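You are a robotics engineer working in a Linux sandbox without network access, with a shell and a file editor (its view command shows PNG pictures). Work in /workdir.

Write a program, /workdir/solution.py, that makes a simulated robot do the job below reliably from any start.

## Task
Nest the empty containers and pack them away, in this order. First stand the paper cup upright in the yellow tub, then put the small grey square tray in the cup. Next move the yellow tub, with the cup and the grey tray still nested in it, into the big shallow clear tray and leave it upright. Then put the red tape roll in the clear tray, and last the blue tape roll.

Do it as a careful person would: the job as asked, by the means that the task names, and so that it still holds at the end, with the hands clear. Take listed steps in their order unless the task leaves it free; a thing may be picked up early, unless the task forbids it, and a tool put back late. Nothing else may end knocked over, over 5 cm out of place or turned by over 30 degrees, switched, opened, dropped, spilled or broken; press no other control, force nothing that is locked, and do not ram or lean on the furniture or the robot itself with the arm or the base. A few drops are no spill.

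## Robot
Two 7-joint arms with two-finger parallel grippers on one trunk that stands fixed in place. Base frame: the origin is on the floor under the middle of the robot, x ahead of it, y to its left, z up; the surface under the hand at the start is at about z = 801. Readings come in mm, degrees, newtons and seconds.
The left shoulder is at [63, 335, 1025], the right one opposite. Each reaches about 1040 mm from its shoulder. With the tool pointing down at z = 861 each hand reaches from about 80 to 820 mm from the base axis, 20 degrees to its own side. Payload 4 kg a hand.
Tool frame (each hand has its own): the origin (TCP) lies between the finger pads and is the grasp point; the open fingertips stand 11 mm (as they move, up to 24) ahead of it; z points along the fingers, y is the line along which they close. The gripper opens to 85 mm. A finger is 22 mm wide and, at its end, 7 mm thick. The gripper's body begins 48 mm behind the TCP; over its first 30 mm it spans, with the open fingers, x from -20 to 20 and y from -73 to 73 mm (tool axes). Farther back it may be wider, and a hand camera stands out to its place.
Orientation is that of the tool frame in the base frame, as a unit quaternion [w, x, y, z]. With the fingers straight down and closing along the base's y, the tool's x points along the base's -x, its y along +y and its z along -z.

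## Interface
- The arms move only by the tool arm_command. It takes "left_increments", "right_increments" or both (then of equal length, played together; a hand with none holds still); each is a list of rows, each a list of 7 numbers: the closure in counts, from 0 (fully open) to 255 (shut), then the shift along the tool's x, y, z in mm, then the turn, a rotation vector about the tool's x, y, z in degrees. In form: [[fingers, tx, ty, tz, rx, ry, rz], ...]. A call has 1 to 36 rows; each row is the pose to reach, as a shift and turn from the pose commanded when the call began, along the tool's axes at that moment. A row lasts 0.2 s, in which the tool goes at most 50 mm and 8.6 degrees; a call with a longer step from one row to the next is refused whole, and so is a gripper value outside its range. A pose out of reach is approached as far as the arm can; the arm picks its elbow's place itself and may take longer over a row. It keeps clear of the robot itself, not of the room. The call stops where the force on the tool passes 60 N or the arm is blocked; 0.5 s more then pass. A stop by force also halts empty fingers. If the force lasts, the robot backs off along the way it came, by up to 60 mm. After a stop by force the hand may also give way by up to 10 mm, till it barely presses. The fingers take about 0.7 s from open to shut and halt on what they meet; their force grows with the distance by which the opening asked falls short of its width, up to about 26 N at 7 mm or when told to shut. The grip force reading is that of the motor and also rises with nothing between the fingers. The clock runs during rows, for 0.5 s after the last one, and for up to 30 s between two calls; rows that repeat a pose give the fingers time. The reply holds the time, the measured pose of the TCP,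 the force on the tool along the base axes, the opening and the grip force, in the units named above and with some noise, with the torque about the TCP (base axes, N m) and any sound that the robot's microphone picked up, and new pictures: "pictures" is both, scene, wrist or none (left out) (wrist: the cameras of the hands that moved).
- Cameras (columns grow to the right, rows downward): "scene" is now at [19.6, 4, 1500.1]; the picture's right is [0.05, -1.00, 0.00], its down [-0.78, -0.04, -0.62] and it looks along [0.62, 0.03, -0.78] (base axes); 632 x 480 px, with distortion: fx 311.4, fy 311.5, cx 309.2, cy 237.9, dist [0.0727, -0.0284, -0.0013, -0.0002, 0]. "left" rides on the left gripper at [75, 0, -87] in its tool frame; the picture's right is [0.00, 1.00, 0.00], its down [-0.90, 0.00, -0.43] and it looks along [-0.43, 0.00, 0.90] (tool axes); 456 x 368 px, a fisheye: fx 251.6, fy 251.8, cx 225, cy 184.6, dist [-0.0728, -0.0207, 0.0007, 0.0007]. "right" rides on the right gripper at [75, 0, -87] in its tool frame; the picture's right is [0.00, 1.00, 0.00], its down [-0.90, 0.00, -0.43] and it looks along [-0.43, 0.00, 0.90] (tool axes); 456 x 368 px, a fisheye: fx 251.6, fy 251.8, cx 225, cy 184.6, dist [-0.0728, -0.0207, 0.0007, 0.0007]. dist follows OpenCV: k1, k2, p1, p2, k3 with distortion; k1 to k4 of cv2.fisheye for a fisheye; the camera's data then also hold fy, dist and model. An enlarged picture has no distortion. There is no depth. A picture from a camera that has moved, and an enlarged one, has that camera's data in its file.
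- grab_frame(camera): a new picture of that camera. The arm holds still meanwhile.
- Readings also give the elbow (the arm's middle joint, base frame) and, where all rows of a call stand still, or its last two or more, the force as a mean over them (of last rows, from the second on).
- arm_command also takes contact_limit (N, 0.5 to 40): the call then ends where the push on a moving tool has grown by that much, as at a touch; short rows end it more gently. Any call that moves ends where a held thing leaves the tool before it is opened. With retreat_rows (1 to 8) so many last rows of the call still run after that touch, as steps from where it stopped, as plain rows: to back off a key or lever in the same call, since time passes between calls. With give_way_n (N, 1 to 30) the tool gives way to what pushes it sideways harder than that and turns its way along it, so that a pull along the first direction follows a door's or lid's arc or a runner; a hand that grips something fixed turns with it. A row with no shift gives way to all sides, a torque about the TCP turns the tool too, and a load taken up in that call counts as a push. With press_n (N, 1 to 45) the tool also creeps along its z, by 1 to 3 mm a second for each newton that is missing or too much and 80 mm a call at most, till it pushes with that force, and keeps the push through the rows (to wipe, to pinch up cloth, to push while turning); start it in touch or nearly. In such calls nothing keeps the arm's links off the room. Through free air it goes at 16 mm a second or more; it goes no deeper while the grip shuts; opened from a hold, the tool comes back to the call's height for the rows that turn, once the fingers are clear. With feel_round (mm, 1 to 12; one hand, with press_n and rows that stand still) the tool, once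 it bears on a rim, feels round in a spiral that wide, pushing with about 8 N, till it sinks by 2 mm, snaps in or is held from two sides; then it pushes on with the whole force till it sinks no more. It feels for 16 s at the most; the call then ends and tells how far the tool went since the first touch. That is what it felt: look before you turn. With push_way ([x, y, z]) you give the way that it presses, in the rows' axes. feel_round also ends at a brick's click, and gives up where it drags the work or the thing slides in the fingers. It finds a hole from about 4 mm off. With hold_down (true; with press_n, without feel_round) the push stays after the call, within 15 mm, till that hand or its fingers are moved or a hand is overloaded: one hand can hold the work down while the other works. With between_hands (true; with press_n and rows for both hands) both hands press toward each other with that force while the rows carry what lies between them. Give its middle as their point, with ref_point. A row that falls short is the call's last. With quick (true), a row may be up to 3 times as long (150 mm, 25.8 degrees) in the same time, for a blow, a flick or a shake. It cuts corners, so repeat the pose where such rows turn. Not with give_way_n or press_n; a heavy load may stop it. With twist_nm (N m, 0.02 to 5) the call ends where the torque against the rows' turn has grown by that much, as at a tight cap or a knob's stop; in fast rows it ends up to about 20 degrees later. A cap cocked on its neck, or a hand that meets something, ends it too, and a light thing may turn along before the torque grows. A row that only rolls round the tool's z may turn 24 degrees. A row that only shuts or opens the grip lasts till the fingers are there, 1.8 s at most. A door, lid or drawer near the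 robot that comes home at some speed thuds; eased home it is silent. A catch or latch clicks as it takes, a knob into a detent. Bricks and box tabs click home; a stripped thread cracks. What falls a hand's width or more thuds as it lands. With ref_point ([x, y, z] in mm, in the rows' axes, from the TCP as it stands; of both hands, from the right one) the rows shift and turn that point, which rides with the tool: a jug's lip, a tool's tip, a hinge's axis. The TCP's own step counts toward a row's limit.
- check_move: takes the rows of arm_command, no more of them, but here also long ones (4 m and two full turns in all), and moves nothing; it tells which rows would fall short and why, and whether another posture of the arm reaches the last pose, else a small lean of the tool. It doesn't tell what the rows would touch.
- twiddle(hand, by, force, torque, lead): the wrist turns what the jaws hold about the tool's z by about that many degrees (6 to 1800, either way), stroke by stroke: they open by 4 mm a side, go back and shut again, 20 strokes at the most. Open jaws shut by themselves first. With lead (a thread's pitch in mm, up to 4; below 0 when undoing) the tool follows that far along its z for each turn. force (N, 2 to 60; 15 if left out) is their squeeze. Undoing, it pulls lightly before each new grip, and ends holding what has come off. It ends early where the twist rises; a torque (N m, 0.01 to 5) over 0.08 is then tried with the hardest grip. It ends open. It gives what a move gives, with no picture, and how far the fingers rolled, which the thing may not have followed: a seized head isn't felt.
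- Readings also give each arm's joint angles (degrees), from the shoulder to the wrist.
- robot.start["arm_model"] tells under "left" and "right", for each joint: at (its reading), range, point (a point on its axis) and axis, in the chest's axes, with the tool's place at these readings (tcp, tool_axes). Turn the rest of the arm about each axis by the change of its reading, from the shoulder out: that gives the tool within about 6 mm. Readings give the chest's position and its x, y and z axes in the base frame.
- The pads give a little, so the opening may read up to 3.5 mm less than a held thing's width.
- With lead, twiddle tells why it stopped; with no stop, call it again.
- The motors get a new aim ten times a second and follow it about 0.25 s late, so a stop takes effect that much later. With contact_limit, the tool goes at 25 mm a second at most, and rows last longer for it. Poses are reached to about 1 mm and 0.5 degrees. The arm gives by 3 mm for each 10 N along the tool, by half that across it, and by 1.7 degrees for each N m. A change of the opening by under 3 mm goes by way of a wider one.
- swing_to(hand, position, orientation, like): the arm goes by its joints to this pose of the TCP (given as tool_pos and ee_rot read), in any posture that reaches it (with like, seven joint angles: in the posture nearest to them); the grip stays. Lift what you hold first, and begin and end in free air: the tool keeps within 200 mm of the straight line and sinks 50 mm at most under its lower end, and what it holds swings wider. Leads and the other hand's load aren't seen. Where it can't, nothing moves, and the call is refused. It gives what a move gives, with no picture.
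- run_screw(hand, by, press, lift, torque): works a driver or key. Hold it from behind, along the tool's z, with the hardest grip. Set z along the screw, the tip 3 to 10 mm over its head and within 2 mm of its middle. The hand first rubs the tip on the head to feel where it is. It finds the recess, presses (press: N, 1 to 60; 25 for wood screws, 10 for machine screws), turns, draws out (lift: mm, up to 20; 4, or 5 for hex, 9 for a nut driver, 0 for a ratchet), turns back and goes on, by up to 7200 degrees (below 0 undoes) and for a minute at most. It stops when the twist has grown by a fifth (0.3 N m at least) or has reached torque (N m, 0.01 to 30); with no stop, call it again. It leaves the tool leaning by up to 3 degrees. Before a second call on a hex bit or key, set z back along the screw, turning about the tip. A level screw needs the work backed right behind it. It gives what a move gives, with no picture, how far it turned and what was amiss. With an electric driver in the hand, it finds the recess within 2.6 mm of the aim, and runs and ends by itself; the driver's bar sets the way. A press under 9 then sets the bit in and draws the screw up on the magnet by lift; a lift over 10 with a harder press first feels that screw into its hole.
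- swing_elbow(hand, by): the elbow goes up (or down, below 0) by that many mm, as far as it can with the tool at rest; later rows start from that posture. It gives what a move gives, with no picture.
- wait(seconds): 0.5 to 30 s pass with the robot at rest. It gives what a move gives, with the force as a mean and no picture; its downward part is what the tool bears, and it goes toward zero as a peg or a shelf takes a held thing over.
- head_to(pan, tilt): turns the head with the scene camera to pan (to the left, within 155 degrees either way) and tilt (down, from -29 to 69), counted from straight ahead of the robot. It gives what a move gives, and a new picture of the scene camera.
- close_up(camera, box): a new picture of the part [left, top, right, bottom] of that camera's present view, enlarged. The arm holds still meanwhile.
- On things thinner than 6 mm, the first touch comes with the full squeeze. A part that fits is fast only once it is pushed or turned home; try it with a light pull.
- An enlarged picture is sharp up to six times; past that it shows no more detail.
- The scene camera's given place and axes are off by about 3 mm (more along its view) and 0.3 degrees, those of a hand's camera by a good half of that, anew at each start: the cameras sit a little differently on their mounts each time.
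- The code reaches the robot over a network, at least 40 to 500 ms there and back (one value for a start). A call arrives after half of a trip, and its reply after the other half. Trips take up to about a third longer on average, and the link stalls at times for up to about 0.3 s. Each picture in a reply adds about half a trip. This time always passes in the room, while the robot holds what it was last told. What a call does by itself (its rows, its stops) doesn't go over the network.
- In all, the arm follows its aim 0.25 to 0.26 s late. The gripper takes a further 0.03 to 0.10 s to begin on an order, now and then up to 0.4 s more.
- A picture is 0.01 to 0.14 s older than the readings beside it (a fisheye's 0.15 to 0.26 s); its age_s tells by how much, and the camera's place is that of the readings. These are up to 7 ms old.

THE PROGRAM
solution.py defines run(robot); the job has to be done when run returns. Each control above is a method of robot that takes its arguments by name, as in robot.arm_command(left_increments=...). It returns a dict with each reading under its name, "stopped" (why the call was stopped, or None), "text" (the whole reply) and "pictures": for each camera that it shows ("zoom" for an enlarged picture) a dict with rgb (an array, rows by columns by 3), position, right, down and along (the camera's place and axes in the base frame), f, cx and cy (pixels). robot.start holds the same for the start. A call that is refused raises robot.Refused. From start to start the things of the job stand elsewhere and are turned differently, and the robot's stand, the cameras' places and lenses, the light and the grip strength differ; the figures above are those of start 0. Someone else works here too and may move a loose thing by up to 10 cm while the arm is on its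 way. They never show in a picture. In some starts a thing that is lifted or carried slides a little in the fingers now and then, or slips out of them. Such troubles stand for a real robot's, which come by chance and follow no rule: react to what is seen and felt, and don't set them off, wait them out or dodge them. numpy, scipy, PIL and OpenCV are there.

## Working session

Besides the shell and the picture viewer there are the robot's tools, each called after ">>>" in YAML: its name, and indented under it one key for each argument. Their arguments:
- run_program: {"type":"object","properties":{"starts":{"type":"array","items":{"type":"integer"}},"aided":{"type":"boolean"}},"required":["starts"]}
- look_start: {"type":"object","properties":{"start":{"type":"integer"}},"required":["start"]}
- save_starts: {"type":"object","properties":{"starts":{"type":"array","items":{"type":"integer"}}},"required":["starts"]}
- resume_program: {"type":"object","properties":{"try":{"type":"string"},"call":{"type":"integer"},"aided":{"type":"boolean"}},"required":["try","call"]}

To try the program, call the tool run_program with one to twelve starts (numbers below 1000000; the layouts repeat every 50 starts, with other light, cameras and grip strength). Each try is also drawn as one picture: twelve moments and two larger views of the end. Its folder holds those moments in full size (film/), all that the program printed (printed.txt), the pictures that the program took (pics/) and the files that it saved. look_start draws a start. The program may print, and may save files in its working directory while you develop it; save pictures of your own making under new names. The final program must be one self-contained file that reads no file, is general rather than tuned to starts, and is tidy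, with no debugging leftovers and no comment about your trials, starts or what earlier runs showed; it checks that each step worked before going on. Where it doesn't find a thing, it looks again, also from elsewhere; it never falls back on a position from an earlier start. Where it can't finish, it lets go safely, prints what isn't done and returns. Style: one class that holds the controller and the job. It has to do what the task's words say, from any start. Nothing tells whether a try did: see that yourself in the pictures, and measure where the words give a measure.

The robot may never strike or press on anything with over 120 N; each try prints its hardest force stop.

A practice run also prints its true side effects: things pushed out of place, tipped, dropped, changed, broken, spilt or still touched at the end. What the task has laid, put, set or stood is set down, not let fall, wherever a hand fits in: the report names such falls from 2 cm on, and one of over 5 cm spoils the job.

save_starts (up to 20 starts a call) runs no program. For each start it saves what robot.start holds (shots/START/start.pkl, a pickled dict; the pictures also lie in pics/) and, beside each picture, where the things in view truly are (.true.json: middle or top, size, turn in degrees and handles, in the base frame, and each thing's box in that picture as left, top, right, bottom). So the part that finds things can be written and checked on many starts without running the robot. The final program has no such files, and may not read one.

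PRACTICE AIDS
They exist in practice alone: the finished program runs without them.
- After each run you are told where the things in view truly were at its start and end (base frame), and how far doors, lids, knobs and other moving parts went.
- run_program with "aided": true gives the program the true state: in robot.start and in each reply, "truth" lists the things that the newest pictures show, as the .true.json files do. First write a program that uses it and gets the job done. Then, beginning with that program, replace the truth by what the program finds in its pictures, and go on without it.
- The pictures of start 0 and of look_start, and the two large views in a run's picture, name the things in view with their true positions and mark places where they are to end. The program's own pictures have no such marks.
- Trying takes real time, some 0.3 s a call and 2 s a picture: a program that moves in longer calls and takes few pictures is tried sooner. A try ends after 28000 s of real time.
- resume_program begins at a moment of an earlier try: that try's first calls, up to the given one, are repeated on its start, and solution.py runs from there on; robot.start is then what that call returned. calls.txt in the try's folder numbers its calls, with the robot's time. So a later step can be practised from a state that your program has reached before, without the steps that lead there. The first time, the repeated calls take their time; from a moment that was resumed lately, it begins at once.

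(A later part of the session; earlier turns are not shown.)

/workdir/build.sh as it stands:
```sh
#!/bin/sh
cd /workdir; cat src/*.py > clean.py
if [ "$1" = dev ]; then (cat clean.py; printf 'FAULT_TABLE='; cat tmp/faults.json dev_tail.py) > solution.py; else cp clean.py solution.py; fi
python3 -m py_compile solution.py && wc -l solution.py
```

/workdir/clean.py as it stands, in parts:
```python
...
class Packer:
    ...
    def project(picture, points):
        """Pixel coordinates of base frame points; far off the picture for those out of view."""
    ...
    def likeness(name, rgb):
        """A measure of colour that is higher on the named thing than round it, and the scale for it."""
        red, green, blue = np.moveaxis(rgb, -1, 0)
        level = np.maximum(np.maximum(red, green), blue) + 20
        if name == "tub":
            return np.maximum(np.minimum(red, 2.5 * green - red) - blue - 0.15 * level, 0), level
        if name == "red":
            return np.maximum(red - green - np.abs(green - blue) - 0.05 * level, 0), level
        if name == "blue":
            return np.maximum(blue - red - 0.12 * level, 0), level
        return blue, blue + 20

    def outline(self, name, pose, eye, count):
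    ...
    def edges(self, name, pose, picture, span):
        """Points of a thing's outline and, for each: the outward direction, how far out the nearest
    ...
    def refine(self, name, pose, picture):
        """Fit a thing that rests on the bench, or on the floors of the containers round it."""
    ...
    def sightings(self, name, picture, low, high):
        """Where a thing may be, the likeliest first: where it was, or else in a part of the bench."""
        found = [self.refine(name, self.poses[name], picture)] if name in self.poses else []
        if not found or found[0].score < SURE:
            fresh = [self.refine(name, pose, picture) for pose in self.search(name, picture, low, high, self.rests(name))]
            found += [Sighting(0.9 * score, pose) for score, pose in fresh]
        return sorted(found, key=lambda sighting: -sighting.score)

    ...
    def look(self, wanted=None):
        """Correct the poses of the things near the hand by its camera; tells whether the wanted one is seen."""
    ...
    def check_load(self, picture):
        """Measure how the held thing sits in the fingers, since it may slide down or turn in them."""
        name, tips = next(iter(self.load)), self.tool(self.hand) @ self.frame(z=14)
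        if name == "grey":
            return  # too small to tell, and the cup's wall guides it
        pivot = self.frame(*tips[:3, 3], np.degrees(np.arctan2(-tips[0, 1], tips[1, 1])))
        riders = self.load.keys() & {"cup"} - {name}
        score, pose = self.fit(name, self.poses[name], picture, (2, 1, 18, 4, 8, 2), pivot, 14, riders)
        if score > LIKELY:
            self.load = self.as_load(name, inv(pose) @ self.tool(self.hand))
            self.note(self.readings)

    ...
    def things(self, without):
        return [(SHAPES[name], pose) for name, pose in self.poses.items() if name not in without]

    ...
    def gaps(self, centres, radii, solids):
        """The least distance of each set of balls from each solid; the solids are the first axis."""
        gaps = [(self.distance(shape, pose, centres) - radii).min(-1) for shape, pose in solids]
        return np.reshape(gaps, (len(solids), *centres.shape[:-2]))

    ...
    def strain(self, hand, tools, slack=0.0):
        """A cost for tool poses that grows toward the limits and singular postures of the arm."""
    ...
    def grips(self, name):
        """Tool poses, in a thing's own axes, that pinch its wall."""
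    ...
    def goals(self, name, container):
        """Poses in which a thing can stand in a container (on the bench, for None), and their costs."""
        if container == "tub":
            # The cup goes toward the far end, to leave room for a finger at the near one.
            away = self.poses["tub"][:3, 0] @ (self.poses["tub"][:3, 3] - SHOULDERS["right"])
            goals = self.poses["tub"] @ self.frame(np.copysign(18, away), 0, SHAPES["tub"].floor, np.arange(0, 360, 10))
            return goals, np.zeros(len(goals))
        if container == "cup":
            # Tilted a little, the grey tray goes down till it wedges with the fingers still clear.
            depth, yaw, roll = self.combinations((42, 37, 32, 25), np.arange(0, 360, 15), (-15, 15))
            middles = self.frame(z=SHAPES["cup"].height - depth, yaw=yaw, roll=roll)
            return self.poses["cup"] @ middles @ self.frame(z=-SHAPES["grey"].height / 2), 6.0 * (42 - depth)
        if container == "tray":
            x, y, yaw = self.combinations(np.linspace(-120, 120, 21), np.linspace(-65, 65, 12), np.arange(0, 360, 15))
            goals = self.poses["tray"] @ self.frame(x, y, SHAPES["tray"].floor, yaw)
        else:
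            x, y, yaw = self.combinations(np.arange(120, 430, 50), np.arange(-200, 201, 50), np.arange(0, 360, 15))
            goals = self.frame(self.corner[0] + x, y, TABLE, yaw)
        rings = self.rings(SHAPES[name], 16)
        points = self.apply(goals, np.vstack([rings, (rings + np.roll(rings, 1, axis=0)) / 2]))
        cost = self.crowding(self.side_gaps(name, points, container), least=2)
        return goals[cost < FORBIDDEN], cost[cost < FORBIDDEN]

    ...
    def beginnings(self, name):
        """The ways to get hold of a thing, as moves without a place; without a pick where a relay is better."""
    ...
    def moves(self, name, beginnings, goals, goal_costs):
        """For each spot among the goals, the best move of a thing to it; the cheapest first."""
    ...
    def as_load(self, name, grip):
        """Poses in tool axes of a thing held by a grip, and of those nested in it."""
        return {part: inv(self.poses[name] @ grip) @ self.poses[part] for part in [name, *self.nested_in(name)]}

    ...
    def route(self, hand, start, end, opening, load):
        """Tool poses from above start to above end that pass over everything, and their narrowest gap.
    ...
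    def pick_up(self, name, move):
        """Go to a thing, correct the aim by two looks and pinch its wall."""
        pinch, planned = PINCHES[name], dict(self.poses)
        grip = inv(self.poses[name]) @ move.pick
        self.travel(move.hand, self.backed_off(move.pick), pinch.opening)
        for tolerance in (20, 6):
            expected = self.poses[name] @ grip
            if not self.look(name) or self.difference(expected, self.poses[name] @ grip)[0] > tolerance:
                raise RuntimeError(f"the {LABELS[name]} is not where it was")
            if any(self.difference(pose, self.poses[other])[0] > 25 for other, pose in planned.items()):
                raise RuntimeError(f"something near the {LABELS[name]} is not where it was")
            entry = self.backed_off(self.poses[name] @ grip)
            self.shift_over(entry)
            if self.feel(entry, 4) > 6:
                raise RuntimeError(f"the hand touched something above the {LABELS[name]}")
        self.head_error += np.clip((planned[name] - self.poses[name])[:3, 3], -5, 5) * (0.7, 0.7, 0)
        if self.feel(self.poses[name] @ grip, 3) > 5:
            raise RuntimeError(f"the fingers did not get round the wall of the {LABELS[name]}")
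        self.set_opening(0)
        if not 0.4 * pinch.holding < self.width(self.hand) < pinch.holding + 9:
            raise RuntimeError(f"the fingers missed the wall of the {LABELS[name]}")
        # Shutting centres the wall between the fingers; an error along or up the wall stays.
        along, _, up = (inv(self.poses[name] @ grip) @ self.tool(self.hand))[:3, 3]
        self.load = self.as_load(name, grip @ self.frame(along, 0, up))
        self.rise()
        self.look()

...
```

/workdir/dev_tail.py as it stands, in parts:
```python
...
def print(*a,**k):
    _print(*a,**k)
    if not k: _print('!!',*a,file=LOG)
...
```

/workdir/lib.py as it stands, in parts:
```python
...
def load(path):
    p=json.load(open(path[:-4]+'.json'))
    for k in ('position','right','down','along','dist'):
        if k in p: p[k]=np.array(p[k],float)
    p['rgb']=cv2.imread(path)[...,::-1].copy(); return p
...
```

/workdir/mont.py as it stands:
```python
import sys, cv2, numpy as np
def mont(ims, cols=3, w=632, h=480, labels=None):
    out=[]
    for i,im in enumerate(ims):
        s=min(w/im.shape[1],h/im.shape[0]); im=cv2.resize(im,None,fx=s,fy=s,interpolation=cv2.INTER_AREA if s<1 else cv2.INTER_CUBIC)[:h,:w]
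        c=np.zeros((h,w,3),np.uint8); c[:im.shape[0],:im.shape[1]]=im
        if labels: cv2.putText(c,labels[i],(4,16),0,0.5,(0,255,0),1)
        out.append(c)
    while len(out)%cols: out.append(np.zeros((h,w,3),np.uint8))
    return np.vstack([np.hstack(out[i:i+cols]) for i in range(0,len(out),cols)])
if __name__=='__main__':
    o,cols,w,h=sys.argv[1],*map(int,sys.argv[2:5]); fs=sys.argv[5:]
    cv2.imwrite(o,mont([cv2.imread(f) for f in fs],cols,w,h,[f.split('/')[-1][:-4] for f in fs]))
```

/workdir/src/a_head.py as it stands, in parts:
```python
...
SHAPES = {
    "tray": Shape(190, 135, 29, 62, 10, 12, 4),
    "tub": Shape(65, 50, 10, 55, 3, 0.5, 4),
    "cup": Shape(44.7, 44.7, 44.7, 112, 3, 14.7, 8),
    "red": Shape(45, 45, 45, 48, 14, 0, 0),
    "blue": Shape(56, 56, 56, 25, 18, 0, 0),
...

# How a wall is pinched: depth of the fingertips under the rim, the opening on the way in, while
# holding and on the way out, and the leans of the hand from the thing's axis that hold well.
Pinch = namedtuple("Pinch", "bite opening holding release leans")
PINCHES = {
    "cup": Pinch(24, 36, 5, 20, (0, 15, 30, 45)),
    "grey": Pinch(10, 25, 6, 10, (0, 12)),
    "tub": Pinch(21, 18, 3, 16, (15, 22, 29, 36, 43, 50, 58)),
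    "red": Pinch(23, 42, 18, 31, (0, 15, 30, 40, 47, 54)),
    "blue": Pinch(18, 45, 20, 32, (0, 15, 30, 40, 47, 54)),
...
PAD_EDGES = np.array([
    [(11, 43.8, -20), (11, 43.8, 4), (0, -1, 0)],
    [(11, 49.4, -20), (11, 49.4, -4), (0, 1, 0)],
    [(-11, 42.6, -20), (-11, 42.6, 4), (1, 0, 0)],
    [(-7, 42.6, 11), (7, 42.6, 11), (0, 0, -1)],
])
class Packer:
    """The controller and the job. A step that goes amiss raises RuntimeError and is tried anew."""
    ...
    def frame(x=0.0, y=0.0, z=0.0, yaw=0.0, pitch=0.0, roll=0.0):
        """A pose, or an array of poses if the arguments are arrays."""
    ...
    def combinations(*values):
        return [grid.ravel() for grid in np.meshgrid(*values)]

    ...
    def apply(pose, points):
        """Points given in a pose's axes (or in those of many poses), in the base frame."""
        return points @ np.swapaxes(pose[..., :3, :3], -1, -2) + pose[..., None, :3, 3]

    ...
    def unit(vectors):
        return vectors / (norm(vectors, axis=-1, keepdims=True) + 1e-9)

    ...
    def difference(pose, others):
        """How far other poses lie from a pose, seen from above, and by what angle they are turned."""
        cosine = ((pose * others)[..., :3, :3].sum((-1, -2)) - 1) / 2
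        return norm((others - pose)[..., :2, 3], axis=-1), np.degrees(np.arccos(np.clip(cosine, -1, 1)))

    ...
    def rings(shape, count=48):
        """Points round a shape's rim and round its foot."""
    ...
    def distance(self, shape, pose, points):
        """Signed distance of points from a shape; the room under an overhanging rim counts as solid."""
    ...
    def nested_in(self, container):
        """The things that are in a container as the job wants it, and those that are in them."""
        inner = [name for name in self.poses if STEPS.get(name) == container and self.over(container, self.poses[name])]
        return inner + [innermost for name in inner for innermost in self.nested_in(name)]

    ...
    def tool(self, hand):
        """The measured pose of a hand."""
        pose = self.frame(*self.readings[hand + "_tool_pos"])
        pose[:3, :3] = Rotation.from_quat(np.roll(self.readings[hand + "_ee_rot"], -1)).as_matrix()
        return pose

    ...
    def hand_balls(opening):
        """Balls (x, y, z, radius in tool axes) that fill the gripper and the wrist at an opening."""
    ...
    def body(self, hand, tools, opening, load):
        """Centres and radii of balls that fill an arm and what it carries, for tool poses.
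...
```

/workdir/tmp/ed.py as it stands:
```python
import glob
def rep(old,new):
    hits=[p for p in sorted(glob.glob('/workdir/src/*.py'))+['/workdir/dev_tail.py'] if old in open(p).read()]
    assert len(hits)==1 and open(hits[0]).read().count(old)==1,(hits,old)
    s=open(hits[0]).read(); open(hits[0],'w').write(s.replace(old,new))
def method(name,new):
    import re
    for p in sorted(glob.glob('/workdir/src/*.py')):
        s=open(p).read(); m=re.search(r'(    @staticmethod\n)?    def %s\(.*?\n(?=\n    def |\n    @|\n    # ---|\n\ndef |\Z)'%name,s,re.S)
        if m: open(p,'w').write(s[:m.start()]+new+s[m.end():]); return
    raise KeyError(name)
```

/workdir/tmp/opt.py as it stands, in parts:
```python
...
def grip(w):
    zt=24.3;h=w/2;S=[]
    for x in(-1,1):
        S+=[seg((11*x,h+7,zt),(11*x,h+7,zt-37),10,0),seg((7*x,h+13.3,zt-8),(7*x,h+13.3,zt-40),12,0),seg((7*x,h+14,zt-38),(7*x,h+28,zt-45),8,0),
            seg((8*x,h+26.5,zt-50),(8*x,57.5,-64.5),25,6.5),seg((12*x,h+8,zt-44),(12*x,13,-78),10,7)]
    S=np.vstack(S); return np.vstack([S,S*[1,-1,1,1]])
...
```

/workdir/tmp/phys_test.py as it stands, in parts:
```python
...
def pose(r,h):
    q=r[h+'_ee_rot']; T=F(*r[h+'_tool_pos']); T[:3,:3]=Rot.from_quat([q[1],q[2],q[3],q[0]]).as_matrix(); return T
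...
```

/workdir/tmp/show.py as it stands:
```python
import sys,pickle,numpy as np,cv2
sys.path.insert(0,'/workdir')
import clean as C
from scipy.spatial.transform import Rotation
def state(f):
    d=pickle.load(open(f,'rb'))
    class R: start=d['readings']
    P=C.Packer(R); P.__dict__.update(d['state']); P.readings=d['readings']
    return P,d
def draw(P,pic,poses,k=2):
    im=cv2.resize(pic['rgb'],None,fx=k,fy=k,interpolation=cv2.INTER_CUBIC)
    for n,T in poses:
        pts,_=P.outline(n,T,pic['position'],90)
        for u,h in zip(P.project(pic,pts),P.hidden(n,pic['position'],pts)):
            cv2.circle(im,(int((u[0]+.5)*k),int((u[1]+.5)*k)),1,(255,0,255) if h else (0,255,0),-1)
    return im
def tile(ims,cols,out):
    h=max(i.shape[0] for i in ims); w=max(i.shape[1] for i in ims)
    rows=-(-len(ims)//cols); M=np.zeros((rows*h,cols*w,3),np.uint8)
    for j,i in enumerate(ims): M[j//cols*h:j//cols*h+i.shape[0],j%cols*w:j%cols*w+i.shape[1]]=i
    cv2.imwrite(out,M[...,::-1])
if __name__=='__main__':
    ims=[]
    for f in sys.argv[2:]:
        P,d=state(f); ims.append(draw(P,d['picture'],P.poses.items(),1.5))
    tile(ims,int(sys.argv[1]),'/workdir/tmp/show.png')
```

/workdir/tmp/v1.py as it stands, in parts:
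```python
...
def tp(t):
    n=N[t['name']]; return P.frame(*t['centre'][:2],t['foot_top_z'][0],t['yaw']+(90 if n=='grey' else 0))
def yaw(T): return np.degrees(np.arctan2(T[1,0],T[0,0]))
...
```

>>> run_program:
  starts: [157,158,51,52,54,55]
  aided: true

```text
start 157: the program ran to its end; ended at 459 s after 299 calls; force stops 0; side effects: none; picture: runs/010_start157/film.png
truly, at the start (base frame, mm): paper cup middle [437.0, -351.0, 858.0], turned -124.0 degrees; count tub top [603.0, -122.0, 805.0], turned 89.0 degrees; bracket tray middle [584.0, 227.0, 809.0], turned 179.0 degrees; yellow parts tub middle [603.0, -122.0, 829.0], turned 89.0 degrees; tub tray top [918.0, -59.0, 805.0], turned -155.0 degrees; tape roll middle [736.0, 238.0, 825.0], turned 86.0 degrees; clear top tray middle [918.0, -59.0, 832.0], turned -155.0 degrees; masking tape middle [409.0, -165.0, 814.0], turned -44.0 degrees
truly, at the end (base frame, mm): paper cup middle [604.0, -106.0, 862.0], turned -89.0 degrees; count tub top [603.0, -122.0, 805.0], turned 89.0 degrees; bracket tray middle [562.0, 149.0, 809.0], turned 151.0 degrees; yellow parts tub middle [603.0, -122.0, 829.0], turned 89.0 degrees; tub tray top [918.0, -59.0, 805.0], turned -155.0 degrees; tape roll middle [736.0, 238.0, 825.0], turned 86.0 degrees; clear top tray middle [918.0, -59.0, 832.0], turned -155.0 degrees; masking tape middle [409.0, -165.0, 814.0], turned -44.0 degrees
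Looking again: the grey tray slipped out of the fingers.
Looking again: no clear way into the paper cup.
Looking again: the grey tray is not where it was.
Looking again: no clear way into the paper cup.
Looking again: no clear way into the paper cup.
Looking again: no clear way into the paper cup.
Looking again: no clear way into the paper cup.
Looking again: no clear way into the paper cup.
Not done: the grey tray does not stand in the paper cup.
Not done: the yellow tub does not stand in the clear tray.
Not done: the red tape roll does not stand in the clear tray.
Not done: the blue tape roll does not stand in the clear tray.
cup>tub:r17 grey>cup:l12 grey>cup:l12 grey>cup:l12 grey>cup:l12 grey>cup:l12 grey>cup:l12 grey>cup:l12 grey>cup:l12 | corner [ 339.1 -429. ] room 142 j5 14.6

start 158: the program ran to its end; ended at 306 s after 188 calls; force stops 0; side effects: cup was dropped, not set down; tape roll was dropped, not set down; paper cup was let fall 7 cm into its place; tape roll was let fall 5 cm into its place; picture: runs/010_start158/film.png
truly, at the start (base frame, mm): paper cup middle [416.0, -127.0, 858.0], turned -104.0 degrees; count tub top [597.0, -45.0, 805.0], turned 168.0 degrees; bracket tray middle [383.0, 1.0, 809.0], turned -94.0 degrees; yellow parts tub middle [597.0, -45.0, 829.0], turned 168.0 degrees; tub tray top [915.0, -209.0, 805.0], turned -165.0 degrees; tape roll middle [767.0, 174.0, 825.0], turned 7.0 degrees; clear top tray middle [915.0, -209.0, 832.0], turned -165.0 degrees; masking tape middle [466.0, -417.0, 814.0], turned 9.0 degrees
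truly, at the end (base frame, mm): paper cup middle [987.0, -228.0, 866.0], turned -112.0 degrees; count tub top [970.0, -237.0, 809.0], turned -180.0 degrees; bracket tray middle [986.0, -228.0, 873.0], turned -97.0 degrees; yellow parts tub middle [970.0, -237.0, 833.0], turned -180.0 degrees; tub tray top [915.0, -209.0, 805.0], turned -165.0 degrees; tape roll middle [942.0, -145.0, 848.0], turned -160.0 degrees; clear top tray middle [915.0, -209.0, 832.0], turned -165.0 degrees; masking tape middle [819.0, -216.0, 818.0], turned 55.0 degrees
Looking again: the paper cup slipped out of the fingers.
Looking again: the red tape roll slipped out of the fingers.
Looking again: the blue tape roll slipped out of the fingers.
cup>tub:r17 DROP grey>cup:r12 tub>tray:r36 red>tray:r40 DROP blue>tray:r15 blue>tray:r15 | corner [ 341.2 -467. ] room 105 j5 60.8

start 51: the program ran to its end; ended at 464 s after 305 calls; force stops 0; side effects: none; picture: runs/010_start51/film.png
truly, at the start (base frame, mm): paper cup middle [538.0, -162.0, 858.0], turned 27.0 degrees; count tub top [588.0, 69.0, 805.0], turned 14.0 degrees; bracket tray middle [462.0, 63.0, 809.0], turned -41.0 degrees; yellow parts tub middle [588.0, 69.0, 829.0], turned 14.0 degrees; tub tray top [986.0, -238.0, 805.0], turned 108.0 degrees; tape roll middle [684.0, 381.0, 825.0], turned -18.0 degrees; clear top tray middle [986.0, -238.0, 832.0], turned 108.0 degrees; masking tape middle [550.0, -355.0, 814.0], turned -22.0 degrees
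truly, at the end (base frame, mm): paper cup middle [613.0, 71.0, 862.0], turned 38.0 degrees; count tub top [588.0, 69.0, 805.0], turned 14.0 degrees; bracket tray middle [489.0, 201.0, 809.0], turned -29.0 degrees; yellow parts tub middle [588.0, 69.0, 829.0], turned 14.0 degrees; tub tray top [986.0, -238.0, 805.0], turned 108.0 degrees; tape roll middle [684.0, 381.0, 825.0], turned -18.0 degrees; clear top tray middle [986.0, -238.0, 832.0], turned 108.0 degrees; masking tape middle [550.0, -355.0, 814.0], turned -22.0 degrees
Looking again: the paper cup is not where it was.
Looking again: no clear way into the paper cup.
Looking again: no clear way into the paper cup.
Looking again: no clear way into the paper cup.
Looking again: no clear way into the paper cup.
Looking again: no clear way into the paper cup.
Looking again: no clear way into the paper cup.
Looking again: no clear way into the paper cup.
Not done: the grey tray does not stand in the paper cup.
Not done: the yellow tub does not stand in the clear tray.
Not done: the red tape roll does not stand in the clear tray.
Not done: the blue tape roll does not stand in the clear tray.
cup>tub:r17 cup>tub:r17 grey>cup:l12 grey>cup:l12 grey>cup:l12 grey>cup:l12 grey>cup:l12 grey>cup:l12 grey>cup:l12 | corner [ 367.3 -423. ] room 174 j5 20.7

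start 52: the program ran to its end; ended at 503 s after 320 calls; force stops 0; side effects: none; picture: runs/010_start52/film.png
truly, at the start (base frame, mm): paper cup middle [454.0, -79.0, 858.0], turned 180.0 degrees; count tub top [380.0, 69.0, 805.0], turned 157.0 degrees; bracket tray middle [292.0, 227.0, 809.0], turned 98.0 degrees; yellow parts tub middle [380.0, 69.0, 829.0], turned 157.0 degrees; tub tray top [804.0, -113.0, 805.0], turned 160.0 degrees; tape roll middle [484.0, 379.0, 825.0], turned -123.0 degrees; clear top tray middle [804.0, -113.0, 832.0], turned 160.0 degrees; masking tape middle [301.0, -281.0, 814.0], turned -104.0 degrees
truly, at the end (base frame, mm): paper cup middle [467.0, 43.0, 862.0], turned -164.0 degrees; count tub top [445.0, 52.0, 805.0], turned 159.0 degrees; bracket tray middle [464.0, -150.0, 809.0], turned 30.0 degrees; yellow parts tub middle [445.0, 52.0, 829.0], turned 159.0 degrees; tub tray top [804.0, -113.0, 805.0], turned 160.0 degrees; tape roll middle [484.0, 379.0, 825.0], turned -123.0 degrees; clear top tray middle [804.0, -113.0, 832.0], turned 160.0 degrees; masking tape middle [301.0, -281.0, 814.0], turned -104.0 degrees; taped riser block middle [552.0, 662.0, 881.0], turned -90.0 degrees; long spacer block middle [442.0, -436.0, 825.0], turned -90.0 degrees
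Looking again: no clear way into the paper cup.
Looking again: no clear way into the paper cup.
Looking again: no clear way into the paper cup.
Looking again: no clear way into the paper cup.
Looking again: no clear way into the paper cup.
Looking again: no clear way into the paper cup.
Looking again: no clear way into the paper cup.
Looking again: no clear way into the paper cup.
Not done: the grey tray does not stand in the paper cup.
Not done: the yellow tub does not stand in the clear tray.
Not done: the red tape roll does not stand in the clear tray.
Not done: the blue tape roll does not stand in the clear tray.
cup>tub:l17 grey>cup:r12 grey>cup:r12 grey>cup:r12 grey>cup:r12 grey>cup:r12 grey>cup:r12 grey>cup:r12 grey>cup:r12 | corner [ 191.4 -375. ] room 65 j5 12.1

start 54: the program ran to its end; ended at 445 s after 301 calls; force stops 0; side effects: none; picture: runs/010_start54/film.png
truly, at the start (base frame, mm): paper cup middle [481.0, -162.0, 858.0], turned 22.0 degrees; count tub top [507.0, -27.0, 805.0], turned -2.0 degrees; bracket tray middle [593.0, 172.0, 809.0], turned 43.0 degrees; yellow parts tub middle [507.0, -27.0, 829.0], turned -2.0 degrees; tub tray top [860.0, -158.0, 805.0], turned -114.0 degrees; tape roll middle [711.0, 301.0, 825.0], turned -82.0 degrees; clear top tray middle [860.0, -158.0, 832.0], turned -114.0 degrees; masking tape middle [425.0, -307.0, 814.0], turned 78.0 degrees
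truly, at the end (base frame, mm): paper cup middle [525.0, -28.0, 862.0], turned 29.0 degrees; count tub top [507.0, -27.0, 805.0], turned -2.0 degrees; bracket tray middle [463.0, 199.0, 809.0], turned 60.0 degrees; yellow parts tub middle [507.0, -27.0, 829.0], turned -2.0 degrees; tub tray top [860.0, -158.0, 805.0], turned -114.0 degrees; tape roll middle [711.0, 301.0, 825.0], turned -82.0 degrees; clear top tray middle [860.0, -158.0, 832.0], turned -114.0 degrees; masking tape middle [425.0, -307.0, 814.0], turned 78.0 degrees
Looking again: no clear way into the paper cup.
Looking again: no clear way into the paper cup.
Looking again: the grey tray is not where it was.
Looking again: no clear way into the paper cup.
Looking again: no clear way into the paper cup.
Looking again: no clear way into the paper cup.
Looking again: no clear way into the paper cup.
Looking again: no clear way into the paper cup.
Not done: the grey tray does not stand in the paper cup.
Not done: the yellow tub does not stand in the clear tray.
Not done: the red tape roll does not stand in the clear tray.
Not done: the blue tape roll does not stand in the clear tray.
cup>tub:r17 grey>cup:l12 grey>cup:l12 grey>cup:l12 grey>cup:l12 grey>cup:l12 grey>cup:l12 grey>cup:l12 grey>cup:l12 | corner [ 343.4 -423. ] room 154 j5 11.4

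start 55: the program ran to its end; ended at 111 s after 101 calls; force stops 0; side effects: none; picture: runs/010_start55/film.png
truly, at the start (base frame, mm): paper cup middle [450.0, -201.0, 858.0], turned -36.0 degrees; count tub top [555.0, -34.0, 805.0], turned -95.0 degrees; bracket tray middle [569.0, 185.0, 809.0], turned 36.0 degrees; yellow parts tub middle [555.0, -34.0, 829.0], turned -95.0 degrees; tub tray top [960.0, -35.0, 805.0], turned -177.0 degrees; tape roll middle [710.0, 437.0, 825.0], turned 83.0 degrees; clear top tray middle [960.0, -35.0, 832.0], turned -177.0 degrees; masking tape middle [406.0, -345.0, 814.0], turned 164.0 degrees
truly, at the end (base frame, mm): paper cup middle [563.0, -16.0, 862.0], turned -21.0 degrees; count tub top [555.0, -34.0, 805.0], turned -95.0 degrees; bracket tray middle [555.0, 245.0, 809.0], turned 35.0 degrees; yellow parts tub middle [555.0, -34.0, 829.0], turned -95.0 degrees; tub tray top [960.0, -35.0, 805.0], turned -177.0 degrees; tape roll middle [710.0, 437.0, 825.0], turned 83.0 degrees; clear top tray middle [960.0, -35.0, 832.0], turned -177.0 degrees; masking tape middle [406.0, -345.0, 814.0], turned 164.0 degrees
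Looking again: the grey tray is not where it was.
Looking again: no clear way to move the grey tray.
Looking again: no clear way to move the grey tray.
Looking again: no clear way to move the grey tray.
Looking again: no clear way to move the grey tray.
Looking again: no clear way to move the grey tray.
Looking again: no clear way to move the grey tray.
Looking again: no clear way to move the grey tray.
Not done: the grey tray does not stand in the paper cup.
Not done: the yellow tub does not stand in the clear tray.
Not done: the red tape roll does not stand in the clear tray.
Not done: the blue tape roll does not stand in the clear tray.
cup>tub:r17 grey>cup:l12 | corner [ 339.1 -427. ] room 143 j5 11.5
```

```bash
cd /workdir/tmp; cat > t6.py <<'EOF'
from show import *
import glob
np.set_printoptions(precision=1,suppress=True,linewidth=200)
for r in ('010_start51','010_start54','010_start55'):
  fs=sorted(glob.glob('/workdir/runs/'+r+'/st*.pkl'))
  for f in fs:
    P,d=state(f)
    if ('grey' in P.load and np.linalg.norm((P.poses['grey']-P.poses['cup'])[:2,3])<30) or f==fs[-1]:
        if P.load: P.hand_picture=lambda: d['picture']; print(f,P.look('cup'),P.nested_in('cup'))
        b=P.beginnings('grey'); print([(round(m.cost),m.hand,m.pick is None) for m in b]); ms=P.moves('grey',b,*P.goals('grey','cup')); print([round(m.cost) for m in ms])
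        for m in ms:
            if m.pick is not None: print(P.route(m.hand,m.pick,m.place,6,P.as_load('grey',m.grip))[1], m.grip[:3,3])
        g=P.grips('grey'); balls=P.hand_balls(25); c=P.apply(P.poses['grey']@g,balls[:,:3]); print((c[...,2]-balls[:,3]).min(1)-P.poses['grey'][2,3], P.gaps(c,balls[:,3],[(C.SHAPES['grey'],P.poses['grey'])]))
        break
EOF
python3 t6.py
```

```text
/workdir/runs/010_start51/st079.pkl True ['grey']
[(0, 'left', False)]
[]
[3.  3.1 6.6 6.7] [[3.2 3.2 3.9 3.9]]
/workdir/runs/010_start54/st059.pkl True ['grey']
[(0, 'left', False)]
[]
[3.1 3.  6.6 6.6] [[3.2 3.2 3.9 3.9]]
[(158, 'left', True), (158, 'left', True), (153, 'left', True), (153, 'left', True), (158, 'right', True), (158, 'right', True), (153, 'right', True), (153, 'right', True)]
[207, 207]
[5.2 5.2 5.9 5.9] [[3.2 3.2 3.9 3.9]]
```

```bash
cd /workdir/tmp; grep -v '^  #' ../runs/010_start55/log.txt | sed -n '25,48p' | cut -c1-150; cat > t7.py <<'EOF'
from show import *
np.set_printoptions(precision=1,suppress=True,linewidth=200)
P,d=state('/workdir/runs/010_start51/st079.pkl'); P.hand_picture=lambda: d['picture']; P.look('cup')
for n,T in P.poses.items(): print(n,T[:3,3])
m=P.beginnings('grey')[0]; G,gc=P.goals('grey','cup'); pl=G@m.grip
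i=np.argsort(np.add(*P.difference(m.pick,pl)))[:4]
c,r=P.body('left',pl[i],10,{}); print(gc[i],P.strain('left',pl[i]),P.gaps(c,r,P.things(['grey'])))
EOF
python3 t7.py
```

```text
PLAN#40 grey->cup left cost 137 lean 12 pick [550.9 177.7 832.8] place [561.8 -29.2 903.7] 0.1s
  see#46 left grey q0.95 ok [569.4 185.9 809. ] ERR [0.4 0.9 0. ] yaw -0.7 tilt 0/0
  see#50 left grey q0.40 NO [496.5 253.8 809. ] ERR [-58.5   8.8   0. ] yaw 9.0 tilt 0/0
!! Looking again: the grey tray is not where it was.
ROUND 50
  see#54 head tray q0.88 ok [964.1 -34.9 832. ] ERR [4.1 0.1 0. ] yaw -0.2 tilt 0/0
  see#55 head tub q0.97 ok [558.5 -33.7 828.5] ERR [ 3.5  0.3 -0.5] yaw -0.9 tilt 0/0
  see#56 head cup q0.98 ok [565.9 -14.8 861.1] ERR [ 2.9  1.2 -0.9] yaw 0.0 tilt 0/0
  see#57 head red q1.00 ok [714.2 441.4 825. ] ERR [4.2 4.4 0. ] yaw 0.0 tilt 0/0
  see#58 head blue q1.00 ok [ 405.5 -346.   813.5] ERR [-0.5 -1.  -0.5] yaw 0.0 tilt 0/0
  see#59 head grey q0.91 ok [564.9 -68.2 813. ] ERR [   9.9 -313.2    4. ] yaw -39.4 tilt 0/0
!! Looking again: no clear way to move the grey tray.
ROUND 59
  see#61 head tray q0.87 ok [964.1 -34.9 832. ] ERR [4.1 0.1 0. ] yaw -0.1 tilt 0/0
  see#62 head tub q0.96 ok [558.5 -33.7 828.5] ERR [ 3.5  0.3 -0.5] yaw -0.9 tilt 0/0
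  see#63 head cup q0.98 ok [566.  -14.8 861.1] ERR [ 3.   1.2 -0.9] yaw 0.0 tilt 0/0
  see#64 head red q1.00 ok [714.2 441.4 825. ] ERR [4.2 4.4 0. ] yaw 0.0 tilt 0/0
  see#65 head blue q1.00 ok [ 405.5 -345.9  813.5] ERR [-0.5 -0.9 -0.5] yaw 0.0 tilt 0/0
  see#66 head grey q0.94 ok [564.9 -67.7 813. ] ERR [   9.9 -312.7    4. ] yaw -38.9 tilt 0/0
!! Looking again: no clear way to move the grey tray.
ROUND 66
  see#68 head tray q0.87 ok [964.1 -34.9 832. ] ERR [4.1 0.1 0. ] yaw -0.1 tilt 0/0
  see#69 head tub q0.96 ok [558.5 -33.7 828.5] ERR [ 3.5  0.3 -0.5] yaw -0.9 tilt 0/0
  see#70 head cup q0.98 ok [565.9 -14.7 861.1] ERR [ 2.9  1.3 -0.9] yaw 0.0 tilt 0/0
tray [ 980.5 -235.6  801. ]
tub [589.4  69.9 801. ]
cup [613.3  71.8 805.1]
red [676.2 380.4 801. ]
blue [ 547.4 -356.7  801. ]
grey [608.3  69.  957.1]
[  0.  30.  60. 102.] [18.3 18.3 18.3 18.3] [[226.1 227.1 227.7 228.6]
 [ 19.3  23.5  27.9  34.3]
 [ -8.4  -7.8  -2.9  -0.6]
 [270.2 271.8 273.5 276. ]
 [303.6 305.7 307.7 310.8]]
```

```bash
cd /workdir/tmp; cat >> t7.py <<'EOF'
np.set_printoptions(precision=2)
print(m.grip); print(P.grips('grey')[2:]); print(P.poses['cup'])
dd=P.distance(C.SHAPES['cup'],P.poses['cup'],c[0])-r; k=np.argsort(dd)[:5]; print(dd[k],P.hand_balls(10)[k], P.apply(np.linalg.inv(P.poses['cup']),c[0][k]))
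for g in P.grips('grey'):
    c,r=P.body('left',G@g,10,{}); gp=P.gaps(c,r,P.things(['grey']))[2]; print([np.unique(gp[gc==v].round(1)) for v in np.unique(gc)])
EOF
python3 t7.py | tail -32
```

```text
 [270.2 271.8 273.5 276. ]
 [303.6 305.7 307.7 310.8]]
[[ -0.01  -1.     0.03 -21.48]
 [ -0.98   0.    -0.21   3.59]
 [  0.21  -0.03  -0.98  31.51]
 [  0.     0.     0.     1.  ]]
[[[  0.98  -0.     0.21  -3.93]
  [ -0.01  -1.     0.03 -21.49]
  [  0.21  -0.03  -0.98  31.75]
  [  0.     0.     0.     1.  ]]

 [[  0.98  -0.     0.21  -3.93]
  [  0.01  -1.    -0.03  21.49]
  [  0.21   0.03  -0.98  31.75]
  [  0.     0.     0.     1.  ]]]
[[  0.97  -0.22   0.   613.26]
 [  0.22   0.97  -0.    71.8 ]
 [ -0.     0.     1.   805.1 ]
 [  0.     0.     0.     1.  ]]
[-8.41 -3.48 -2.79 -2.75 -1.94] [[ -7.   13.  -19.5   6.5]
 [  0.   11.5 -10.5   7.5]
 [  0.   11.5   0.5   7.5]
 [  0.   11.5  11.5   7.5]
 [  7.   13.  -19.5   6.5]] [[-24.54 -35.03 105.58]
 [-14.23 -33.3  100.79]
 [ -9.23 -32.96  90.99]
 [ -4.24 -32.63  81.2 ]
 [-12.06 -35.12 111.93]]
[array([-8.8,  2.2]), array([-8.2,  2.9]), array([-7.5,  3.6]), array([-6.6,  4.5])]
[array([-8.8,  2.2]), array([-8.2,  2.9]), array([-7.5,  3.6]), array([-6.6,  4.5])]
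[array([-9.5,  2.9]), array([-8.9,  3.6]), array([-8.2,  4.2]), array([-7.3,  5.1])]
[array([-9.5,  2.9]), array([-8.9,  3.6]), array([-8.2,  4.2]), array([-7.3,  5.1])]
```

```bash
cd /workdir/tmp; python3 - <<'EOF'
from ed import *
rep('self.combinations((42, 37, 32, 25), np.arange(0, 360, 15), (-15, 15))','self.combinations((40, 25), np.arange(0, 360, 10), (-15, 15))')
rep('6.0 * (42 - depth)','4.0 * (40 - depth)')
rep('''        pinch, planned = PINCHES[name], dict(self.poses)
        grip = inv(self.poses[name]) @ move.pick
''','''        self.poses[name] = move.pick @ inv(move.grip)  # the twin for which the move was planned
        pinch, grip, planned = PINCHES[name], move.grip, dict(self.poses)
''')
EOF
cd ..; ./build.sh dev; grep -E 'INJECT|!!|see.*head (red|cup)' runs/010_start158/log.txt | cut -c1-150; grep -B3 'grey tray slipped' runs/010_start157/log.txt | cut -c1-220;  grep -B3 'blue tape roll slipped' runs/010_start158/log.txt | cut -c1-220; python3 mont.py tmp/show.png 2 632 480 $(ls runs/010_start158/pics/*zoom.png | tail -2 | head -1) $(ls runs/010_start55/pics/*zoom.png | tail -1)
```

```text
1017 solution.py
  see#6 head cup q0.95 ok [ 418.3 -123.6  857. ] ERR [ 2.3  3.4 -1. ] yaw 0.0 tilt 0/0
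  see#7 head red q0.97 ok [771.4 181.1 825. ] ERR [4.4 7.1 0. ] yaw 0.0 tilt 0/0
INJECT cup [581.5 -24.1 991. ]
!! Looking again: the paper cup slipped out of the fingers.
  see#34 head cup q0.93 ok [614.8 -36.7 861.2] ERR [ 1.8  2.3 -0.8] yaw 0.0 tilt 0/0
  see#35 head red q0.98 ok [769.6 178.9 825. ] ERR [2.6 4.9 0. ] yaw 0.0 tilt 0/0
  see#69 head cup q0.96 ok [616.9 -38.6 861.2] ERR [ 2.9  0.4 -0.8] yaw 0.0 tilt 0/0
  see#70 head red q0.98 ok [770.2 176.8 825. ] ERR [3.2 2.8 0. ] yaw 0.0 tilt 0/0
  see#102 head cup q0.89 ok [ 986.4 -227.   865.2] ERR [-0.6  1.  -0.8] yaw 0.0 tilt 0/0
  see#103 head red q0.96 ok [767.2 176.7 825. ] ERR [0.2 2.7 0. ] yaw 0.0 tilt 0/0
INJECT red [ 854.7 -148.1  944.8]
!! Looking again: the red tape roll slipped out of the fingers.
  see#132 head cup q0.91 ok [ 986.5 -228.9  865.2] ERR [-0.5 -0.9 -0.8] yaw 0.0 tilt 0/0
  see#133 head red q0.55 NO [ 974.1 -152.8  829. ] ERR [ 32.1  -7.8 -19. ] yaw 0.0 tilt 0/90
  see#136 head red q0.58 ok [ 972.  -152.8  829. ] ERR [ 30.   -7.8 -19. ] yaw 0.0 tilt 0/90
!! Looking again: the blue tape roll slipped out of the fingers.
  see#155 head cup q0.89 ok [ 987.3 -226.3  865.2] ERR [ 0.3  1.7 -0.8] yaw 0.0 tilt 0/0
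  see#156 head red q0.58 ok [ 975.2 -150.2  829. ] ERR [ 33.2  -5.2 -19. ] yaw 0.0 tilt 0/90
  see#186 head cup q0.88 ok [ 987.5 -225.6  865.2] ERR [ 0.5  2.4 -0.8] yaw 0.0 tilt 0/0
  see#187 head red q0.57 ok [ 975.4 -149.6  829. ] ERR [ 33.4  -4.6 -19. ] yaw 0.0 tilt 0/90
!! cup>tub:r17 DROP grey>cup:r12 tub>tray:r36 red>tray:r40 DROP blue>tray:r15 blue>tray:r15 | corner [ 341.2 -467. ] room 105 j5 60.8
  load#56 grey q0.86 before [582.9 227.1 840.5] ERR [-1.1  1.1 -1.5] yaw -0.1 tilt 0/1 after [582.9 227.1 840.5] ERR [-1.1  1.1 -1.5] yaw -0.1 tilt 0/1
  see#56 left red q1.00 ok [736.8 238.3 825. ] ERR [0.8 0.3 0. ] yaw 0.0 tilt 0/0
  #57 arm_com left n10 cl [632.9  52.2 947.5] w0.1 F[-0.5, -0.6, -0.7] q[ 17  39 -17  72  15  55  16] stray 45 room 314 t93.9 stopped in row 10 (left hand): the held thing left the tool; the commanded pose is now the mea
!! Looking again: the grey tray slipped out of the fingers.
  #146 arm_com right n12 cl3 [ 470.4 -370.5  834. ] w44.8 F[0.5, 0.5, 0.5] q[ -3  25   2 125   4  15 -10] stray 3 room 109 t241.4  
  #147 arm_com right n2 cl [ 470.6 -370.5  834.4] w18.5 F[0.0, 0.1, 0.3] q[ -4  25   1 125   4  15 -10] stray 5 room 107 t242.9  
  #148 arm_com right n4 cl [ 470.8 -370.4  915.2] w0.2 F[-0.3, 0.0, 0.0] q[ -5  15   0 119   3  32  -8] stray 6 room 108 t244.5  
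!! Looking again: the blue tape roll slipped out of the fingers.
```

View /workdir/tmp/show.png

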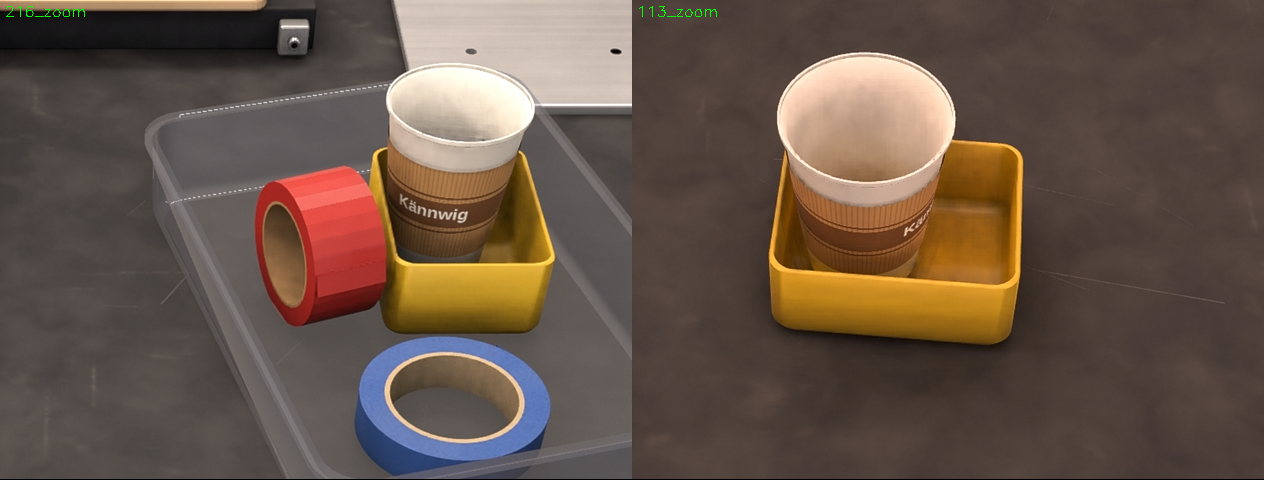

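```bash
cd /workdir/tmp; cat > t8.py <<'EOF'
from show import *
import glob,json
sys.path.insert(0,'/workdir'); import lib
np.set_printoptions(precision=2,suppress=True,linewidth=200)
old=C.Packer.likeness
def mk(k,m):
    def f(name,rgb):
        if name!='grey': return old(name,rgb)
        r,g,b=np.moveaxis(rgb,-1,0); level=rgb.max(-1)+20
        return np.maximum(b-k*np.maximum(np.ptp(rgb,axis=-1)-m*level,0),0), b+20 if k==0 else level
    return staticmethod(f)
cases=[]
for f in sorted(glob.glob('/workdir/runs/0[01]*/st*.pkl')):
    P,d=state(f); t=d['truth'].get('grey')
    if t and t['centre'][2]<812 and 'grey' in P.poses and 'grey' not in P.load:
        pic=d['picture']; head=pic.get('model')!='fisheye'
        if head or np.linalg.norm(P.tool(P.hand)[:2,3]-t['centre'][:2])<60: cases.append((f,P,d,t,head))
cases=cases[::3]; print(len(cases))
for k,m in ((0,0),(1,.2),(2,.25)):
    C.Packer.likeness=mk(k,m); R={0:[],1:[]}
    for f,P,d,t,head in cases:
        c=np.array(t['centre'][:2]); T=P.frame(*c,801,t['yaw']); s,T2=P.refine('grey',T,d['picture'])
        P.poses.pop('grey',None)
        S=P.sightings('grey',d['picture'],*((P.corner,P.corner+C.FREE_TOP) if head else (c-120,c+120)))
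        good=[x.score/.9 for x in S if np.linalg.norm(x.pose[:2,3]-c)<15]; bad=[x.score/.9 for x in S if np.linalg.norm(x.pose[:2,3]-c)>=15]
        R[head].append((s,np.linalg.norm(T2[:2,3]-c),max(good,default=0),max(bad,default=0)))
    for h in R: r=np.array(R[h]); print(k,m,'head' if h else 'wrist',r.mean(0),r.min(0),r.max(0))
    P,d=state(sorted(glob.glob('/workdir/runs/010_start55/st*.pkl'))[-1]); z=lib.load('/workdir/runs/010_start55/pics/113_zoom.png'); print(P.refine('grey',P.poses['grey'],d['picture']).score,P.refine('grey',P.poses['grey'],z).score)
EOF
python3 t8.py
```

```text
Traceback (most recent call last):
  File "/workdir/tmp/t8.py", line 14, in <module>
    P,d=state(f); t=d['truth'].get('grey')
        ~~~~~^^^
  File "/workdir/tmp/show.py", line 6, in state
    d=pickle.load(open(f,'rb'))
EOFError: Ran out of input
```

```bash
cd /workdir/tmp; rm -f ../runs/007*/st*.pkl; python3 t8.py
```

```text
72
0 0 wrist [0.94 1.04 0.94 0.04] [0.87 0.36 0.87 0.  ] [0.97 2.02 0.97 0.35]
0 0 head [0.92 5.63 0.92 0.48] [0.68 1.68 0.71 0.  ] [ 1.   12.89  1.    1.  ]
0.9986765844947301 0.956137888906019
1 0.2 wrist [0.94 1.04 0.94 0.03] [0.87 0.36 0.87 0.  ] [0.97 2.02 0.97 0.34]
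1 0.2 head [0.92 5.63 0.92 0.61] [0.68 1.68 0.71 0.  ] [ 1.   12.89  1.    0.88]
0.0 0.0
2 0.25 wrist [0.94 1.04 0.94 0.03] [0.87 0.36 0.87 0.  ] [0.97 2.02 0.97 0.34]
2 0.25 head [0.92 5.63 0.92 0.64] [0.68 1.68 0.71 0.  ] [ 1.   12.89  1.    0.88]
0.0 0.0
```

```bash
cd /workdir/tmp; python3 - <<'EOF'
from ed import *
rep('''        return blue, blue + 20
''','''        if name == "grey":
            return np.maximum(blue - np.maximum(np.ptp(rgb, axis=-1) - 0.2 * level, 0), 0), level
        return blue, blue + 20
''')
EOF
../build.sh dev; cat > t9.py <<'EOF'
from show import *
import glob
ims=[]
for r in sorted(glob.glob('/workdir/runs/0[01][089]*')):
  n=0
  for f in sorted(glob.glob(r+'/st*.pkl')):
    P,d=state(f); t=d['truth'].get('grey')
    if t and t['centre'][2]<812 and 'grey' in P.poses and d['picture'].get('model')!='fisheye':
        c=np.array(t['centre'][:2]); P.poses.pop('grey')
        S=[x for x in P.sightings('grey',d['picture'],P.corner,P.corner+C.FREE_TOP) if np.linalg.norm(x.pose[:2,3]-c)>15]
        if S and S[0].score>.55:
            im=draw(P,d['picture'],[('grey',S[0].pose)],4); u,v=(P.project(d['picture'],S[0].pose[None,:3,3])[0]*4).astype(int)
            im=np.ascontiguousarray(im[max(v-120,0):v+120,max(u-120,0):u+120]); cv2.putText(im,'%.2f'%(S[0].score/.9),(5,20),0,.6,(255,255,0)); ims.append(im)
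        break
tile(ims,5,'show.png')
EOF
python3 t9.py
```

```text
1019 solution.py
```

View /workdir/tmp/show.png

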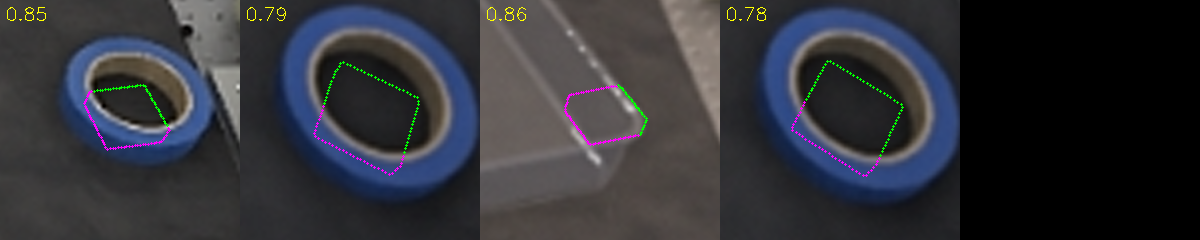

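```bash
cd /workdir/tmp; python3 - <<'EOF'
from ed import *
rep('''
# How a wall is pinched''','''# Radius and height of the ring where a thing's colour ends: at the cup's sleeve, at a roll's core.
MARKS = {"cup": (41, 88), "red": (33.5, 48), "blue": (41, 25)}

# How a wall is pinched''')
method('outline','''    def silhouette(self, shape, pose, eye, count):
        """Points along a shape's silhouette as seen from eye, and the direction along it at each."""
        corners = self.apply(pose, self.rings(shape))
        rays = self.unit(corners - eye)
        ahead = self.unit(rays.mean(0))
        side = self.unit(np.cross(ahead, rays[0]))
        flat = rays @ np.array([side, np.cross(ahead, side)]).T / np.maximum(rays @ ahead, 0.02)[:, None]
        hull = cv2.convexHull(flat.astype(np.float32), returnPoints=False)[:, 0]
        hull = np.append(hull, hull[0])
        length = np.append(0, np.cumsum(norm(np.diff(rays[hull], axis=0), axis=1)))
        at = np.interp((np.arange(count) + 0.5) / count, length / length[-1], np.arange(len(hull)))
        edge = at.astype(int)
        along = corners[hull[edge + 1]] - corners[hull[edge]]
        return corners[hull[edge]] + (at - edge)[:, None] * along, along

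    def mark(self, name, pose, eye, count):
        """Points along the part of a thing's ring that faces eye, and the direction along it at each."""
        (radius, height), axis = MARKS[name], pose[:3, 2]
        out = (pose @ self.frame(yaw=np.arange(count) * 360 / count))[:, :3, 0]
        points = pose[:3, 3] + radius * out + height * axis
        if name != "cup" and axis @ (eye - points[0]) < 0:  # a roll shows its other face
            points, axis = points - height * axis, -axis
        facing = (self.unit(eye - points) * (out if name == "cup" else axis)).sum(1) > 0.3
        return points[facing], np.cross(axis if name == "cup" else -axis, out[facing]) * SIGN

    def outline(self, name, pose, eye, count):
        """Points where a thing's colour ends as seen from eye, and the outward direction at each."""
        if name == "pads":
            start, end, darker = np.concatenate([PAD_EDGES, PAD_EDGES * (1, -1, 1)]).transpose(1, 0, 2)
            points = self.apply(pose, np.linspace(start, end, count // len(start)))
            outward = self.unit(np.cross((end - start) @ pose[:3, :3].T, points - eye))
            outward *= np.sign((outward * (darker @ pose[:3, :3].T)).sum(-1, keepdims=True))
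            return points.reshape(-1, 3), outward.reshape(-1, 3)
        lines = [self.silhouette(SHAPES[name], pose, eye, count)]
        if name in MARKS:
            lines.append(self.mark(name, pose, eye, count // 2))
        points, along = map(np.concatenate, zip(*lines))
        return points, self.unit(np.cross(along, points - eye))
''')
rep(' * SIGN','')
rep('np.cross(axis if name == "cup" else -axis, out[facing])','np.cross(out[facing], axis if name == "cup" else -axis)')
EOF
../build.sh dev; cat > t10.py <<'EOF'
from show import *
import glob
np.set_printoptions(precision=2,suppress=True,linewidth=200)
R={}
for f in sorted(glob.glob('/workdir/runs/0[01]*/st*.pkl'))[::2]:
    P,d=state(f); pic=d['picture']
    if pic.get('model')!='fisheye': continue
    for n in C.MARKS:
        t=d['truth'].get(n)
        if t and n not in P.load and t['tilt']==0 and np.linalg.norm(P.tool(P.hand)[:2,3]-t['centre'][:2])<160:
            T=P.frame(*t['centre'][:2],t['foot_top_z'][0]); pts,out,off,w,seen=P.edges(n,T,pic,5)
            for k,sl in (('sil',slice(0,90)),('mark',slice(90,None))):
                if (w[sl]>.5).sum()>5: R.setdefault((n,k),[]).append((np.median(off[sl][w[sl]>.5]),w[sl].sum()/seen[sl].sum()))
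for k,r in R.items(): print(k,len(r),np.mean(r,0),np.std(r,0))
EOF
python3 t10.py
```

```text
1038 solution.py
('cup', 'sil') 77 [0.5 1. ] [0.24 0.02]
('red', 'sil') 19 [0.04 1.  ] [0.26 0.  ]
('red', 'mark') 17 [0.34 1.  ] [0.19 0.  ]
('cup', 'mark') 8 [-0.71  1.  ] [0.33 0.  ]
('blue', 'sil') 15 [-0.07  1.  ] [0.29 0.02]
('blue', 'mark') 15 [-1.28  0.99] [0.41 0.02]
```

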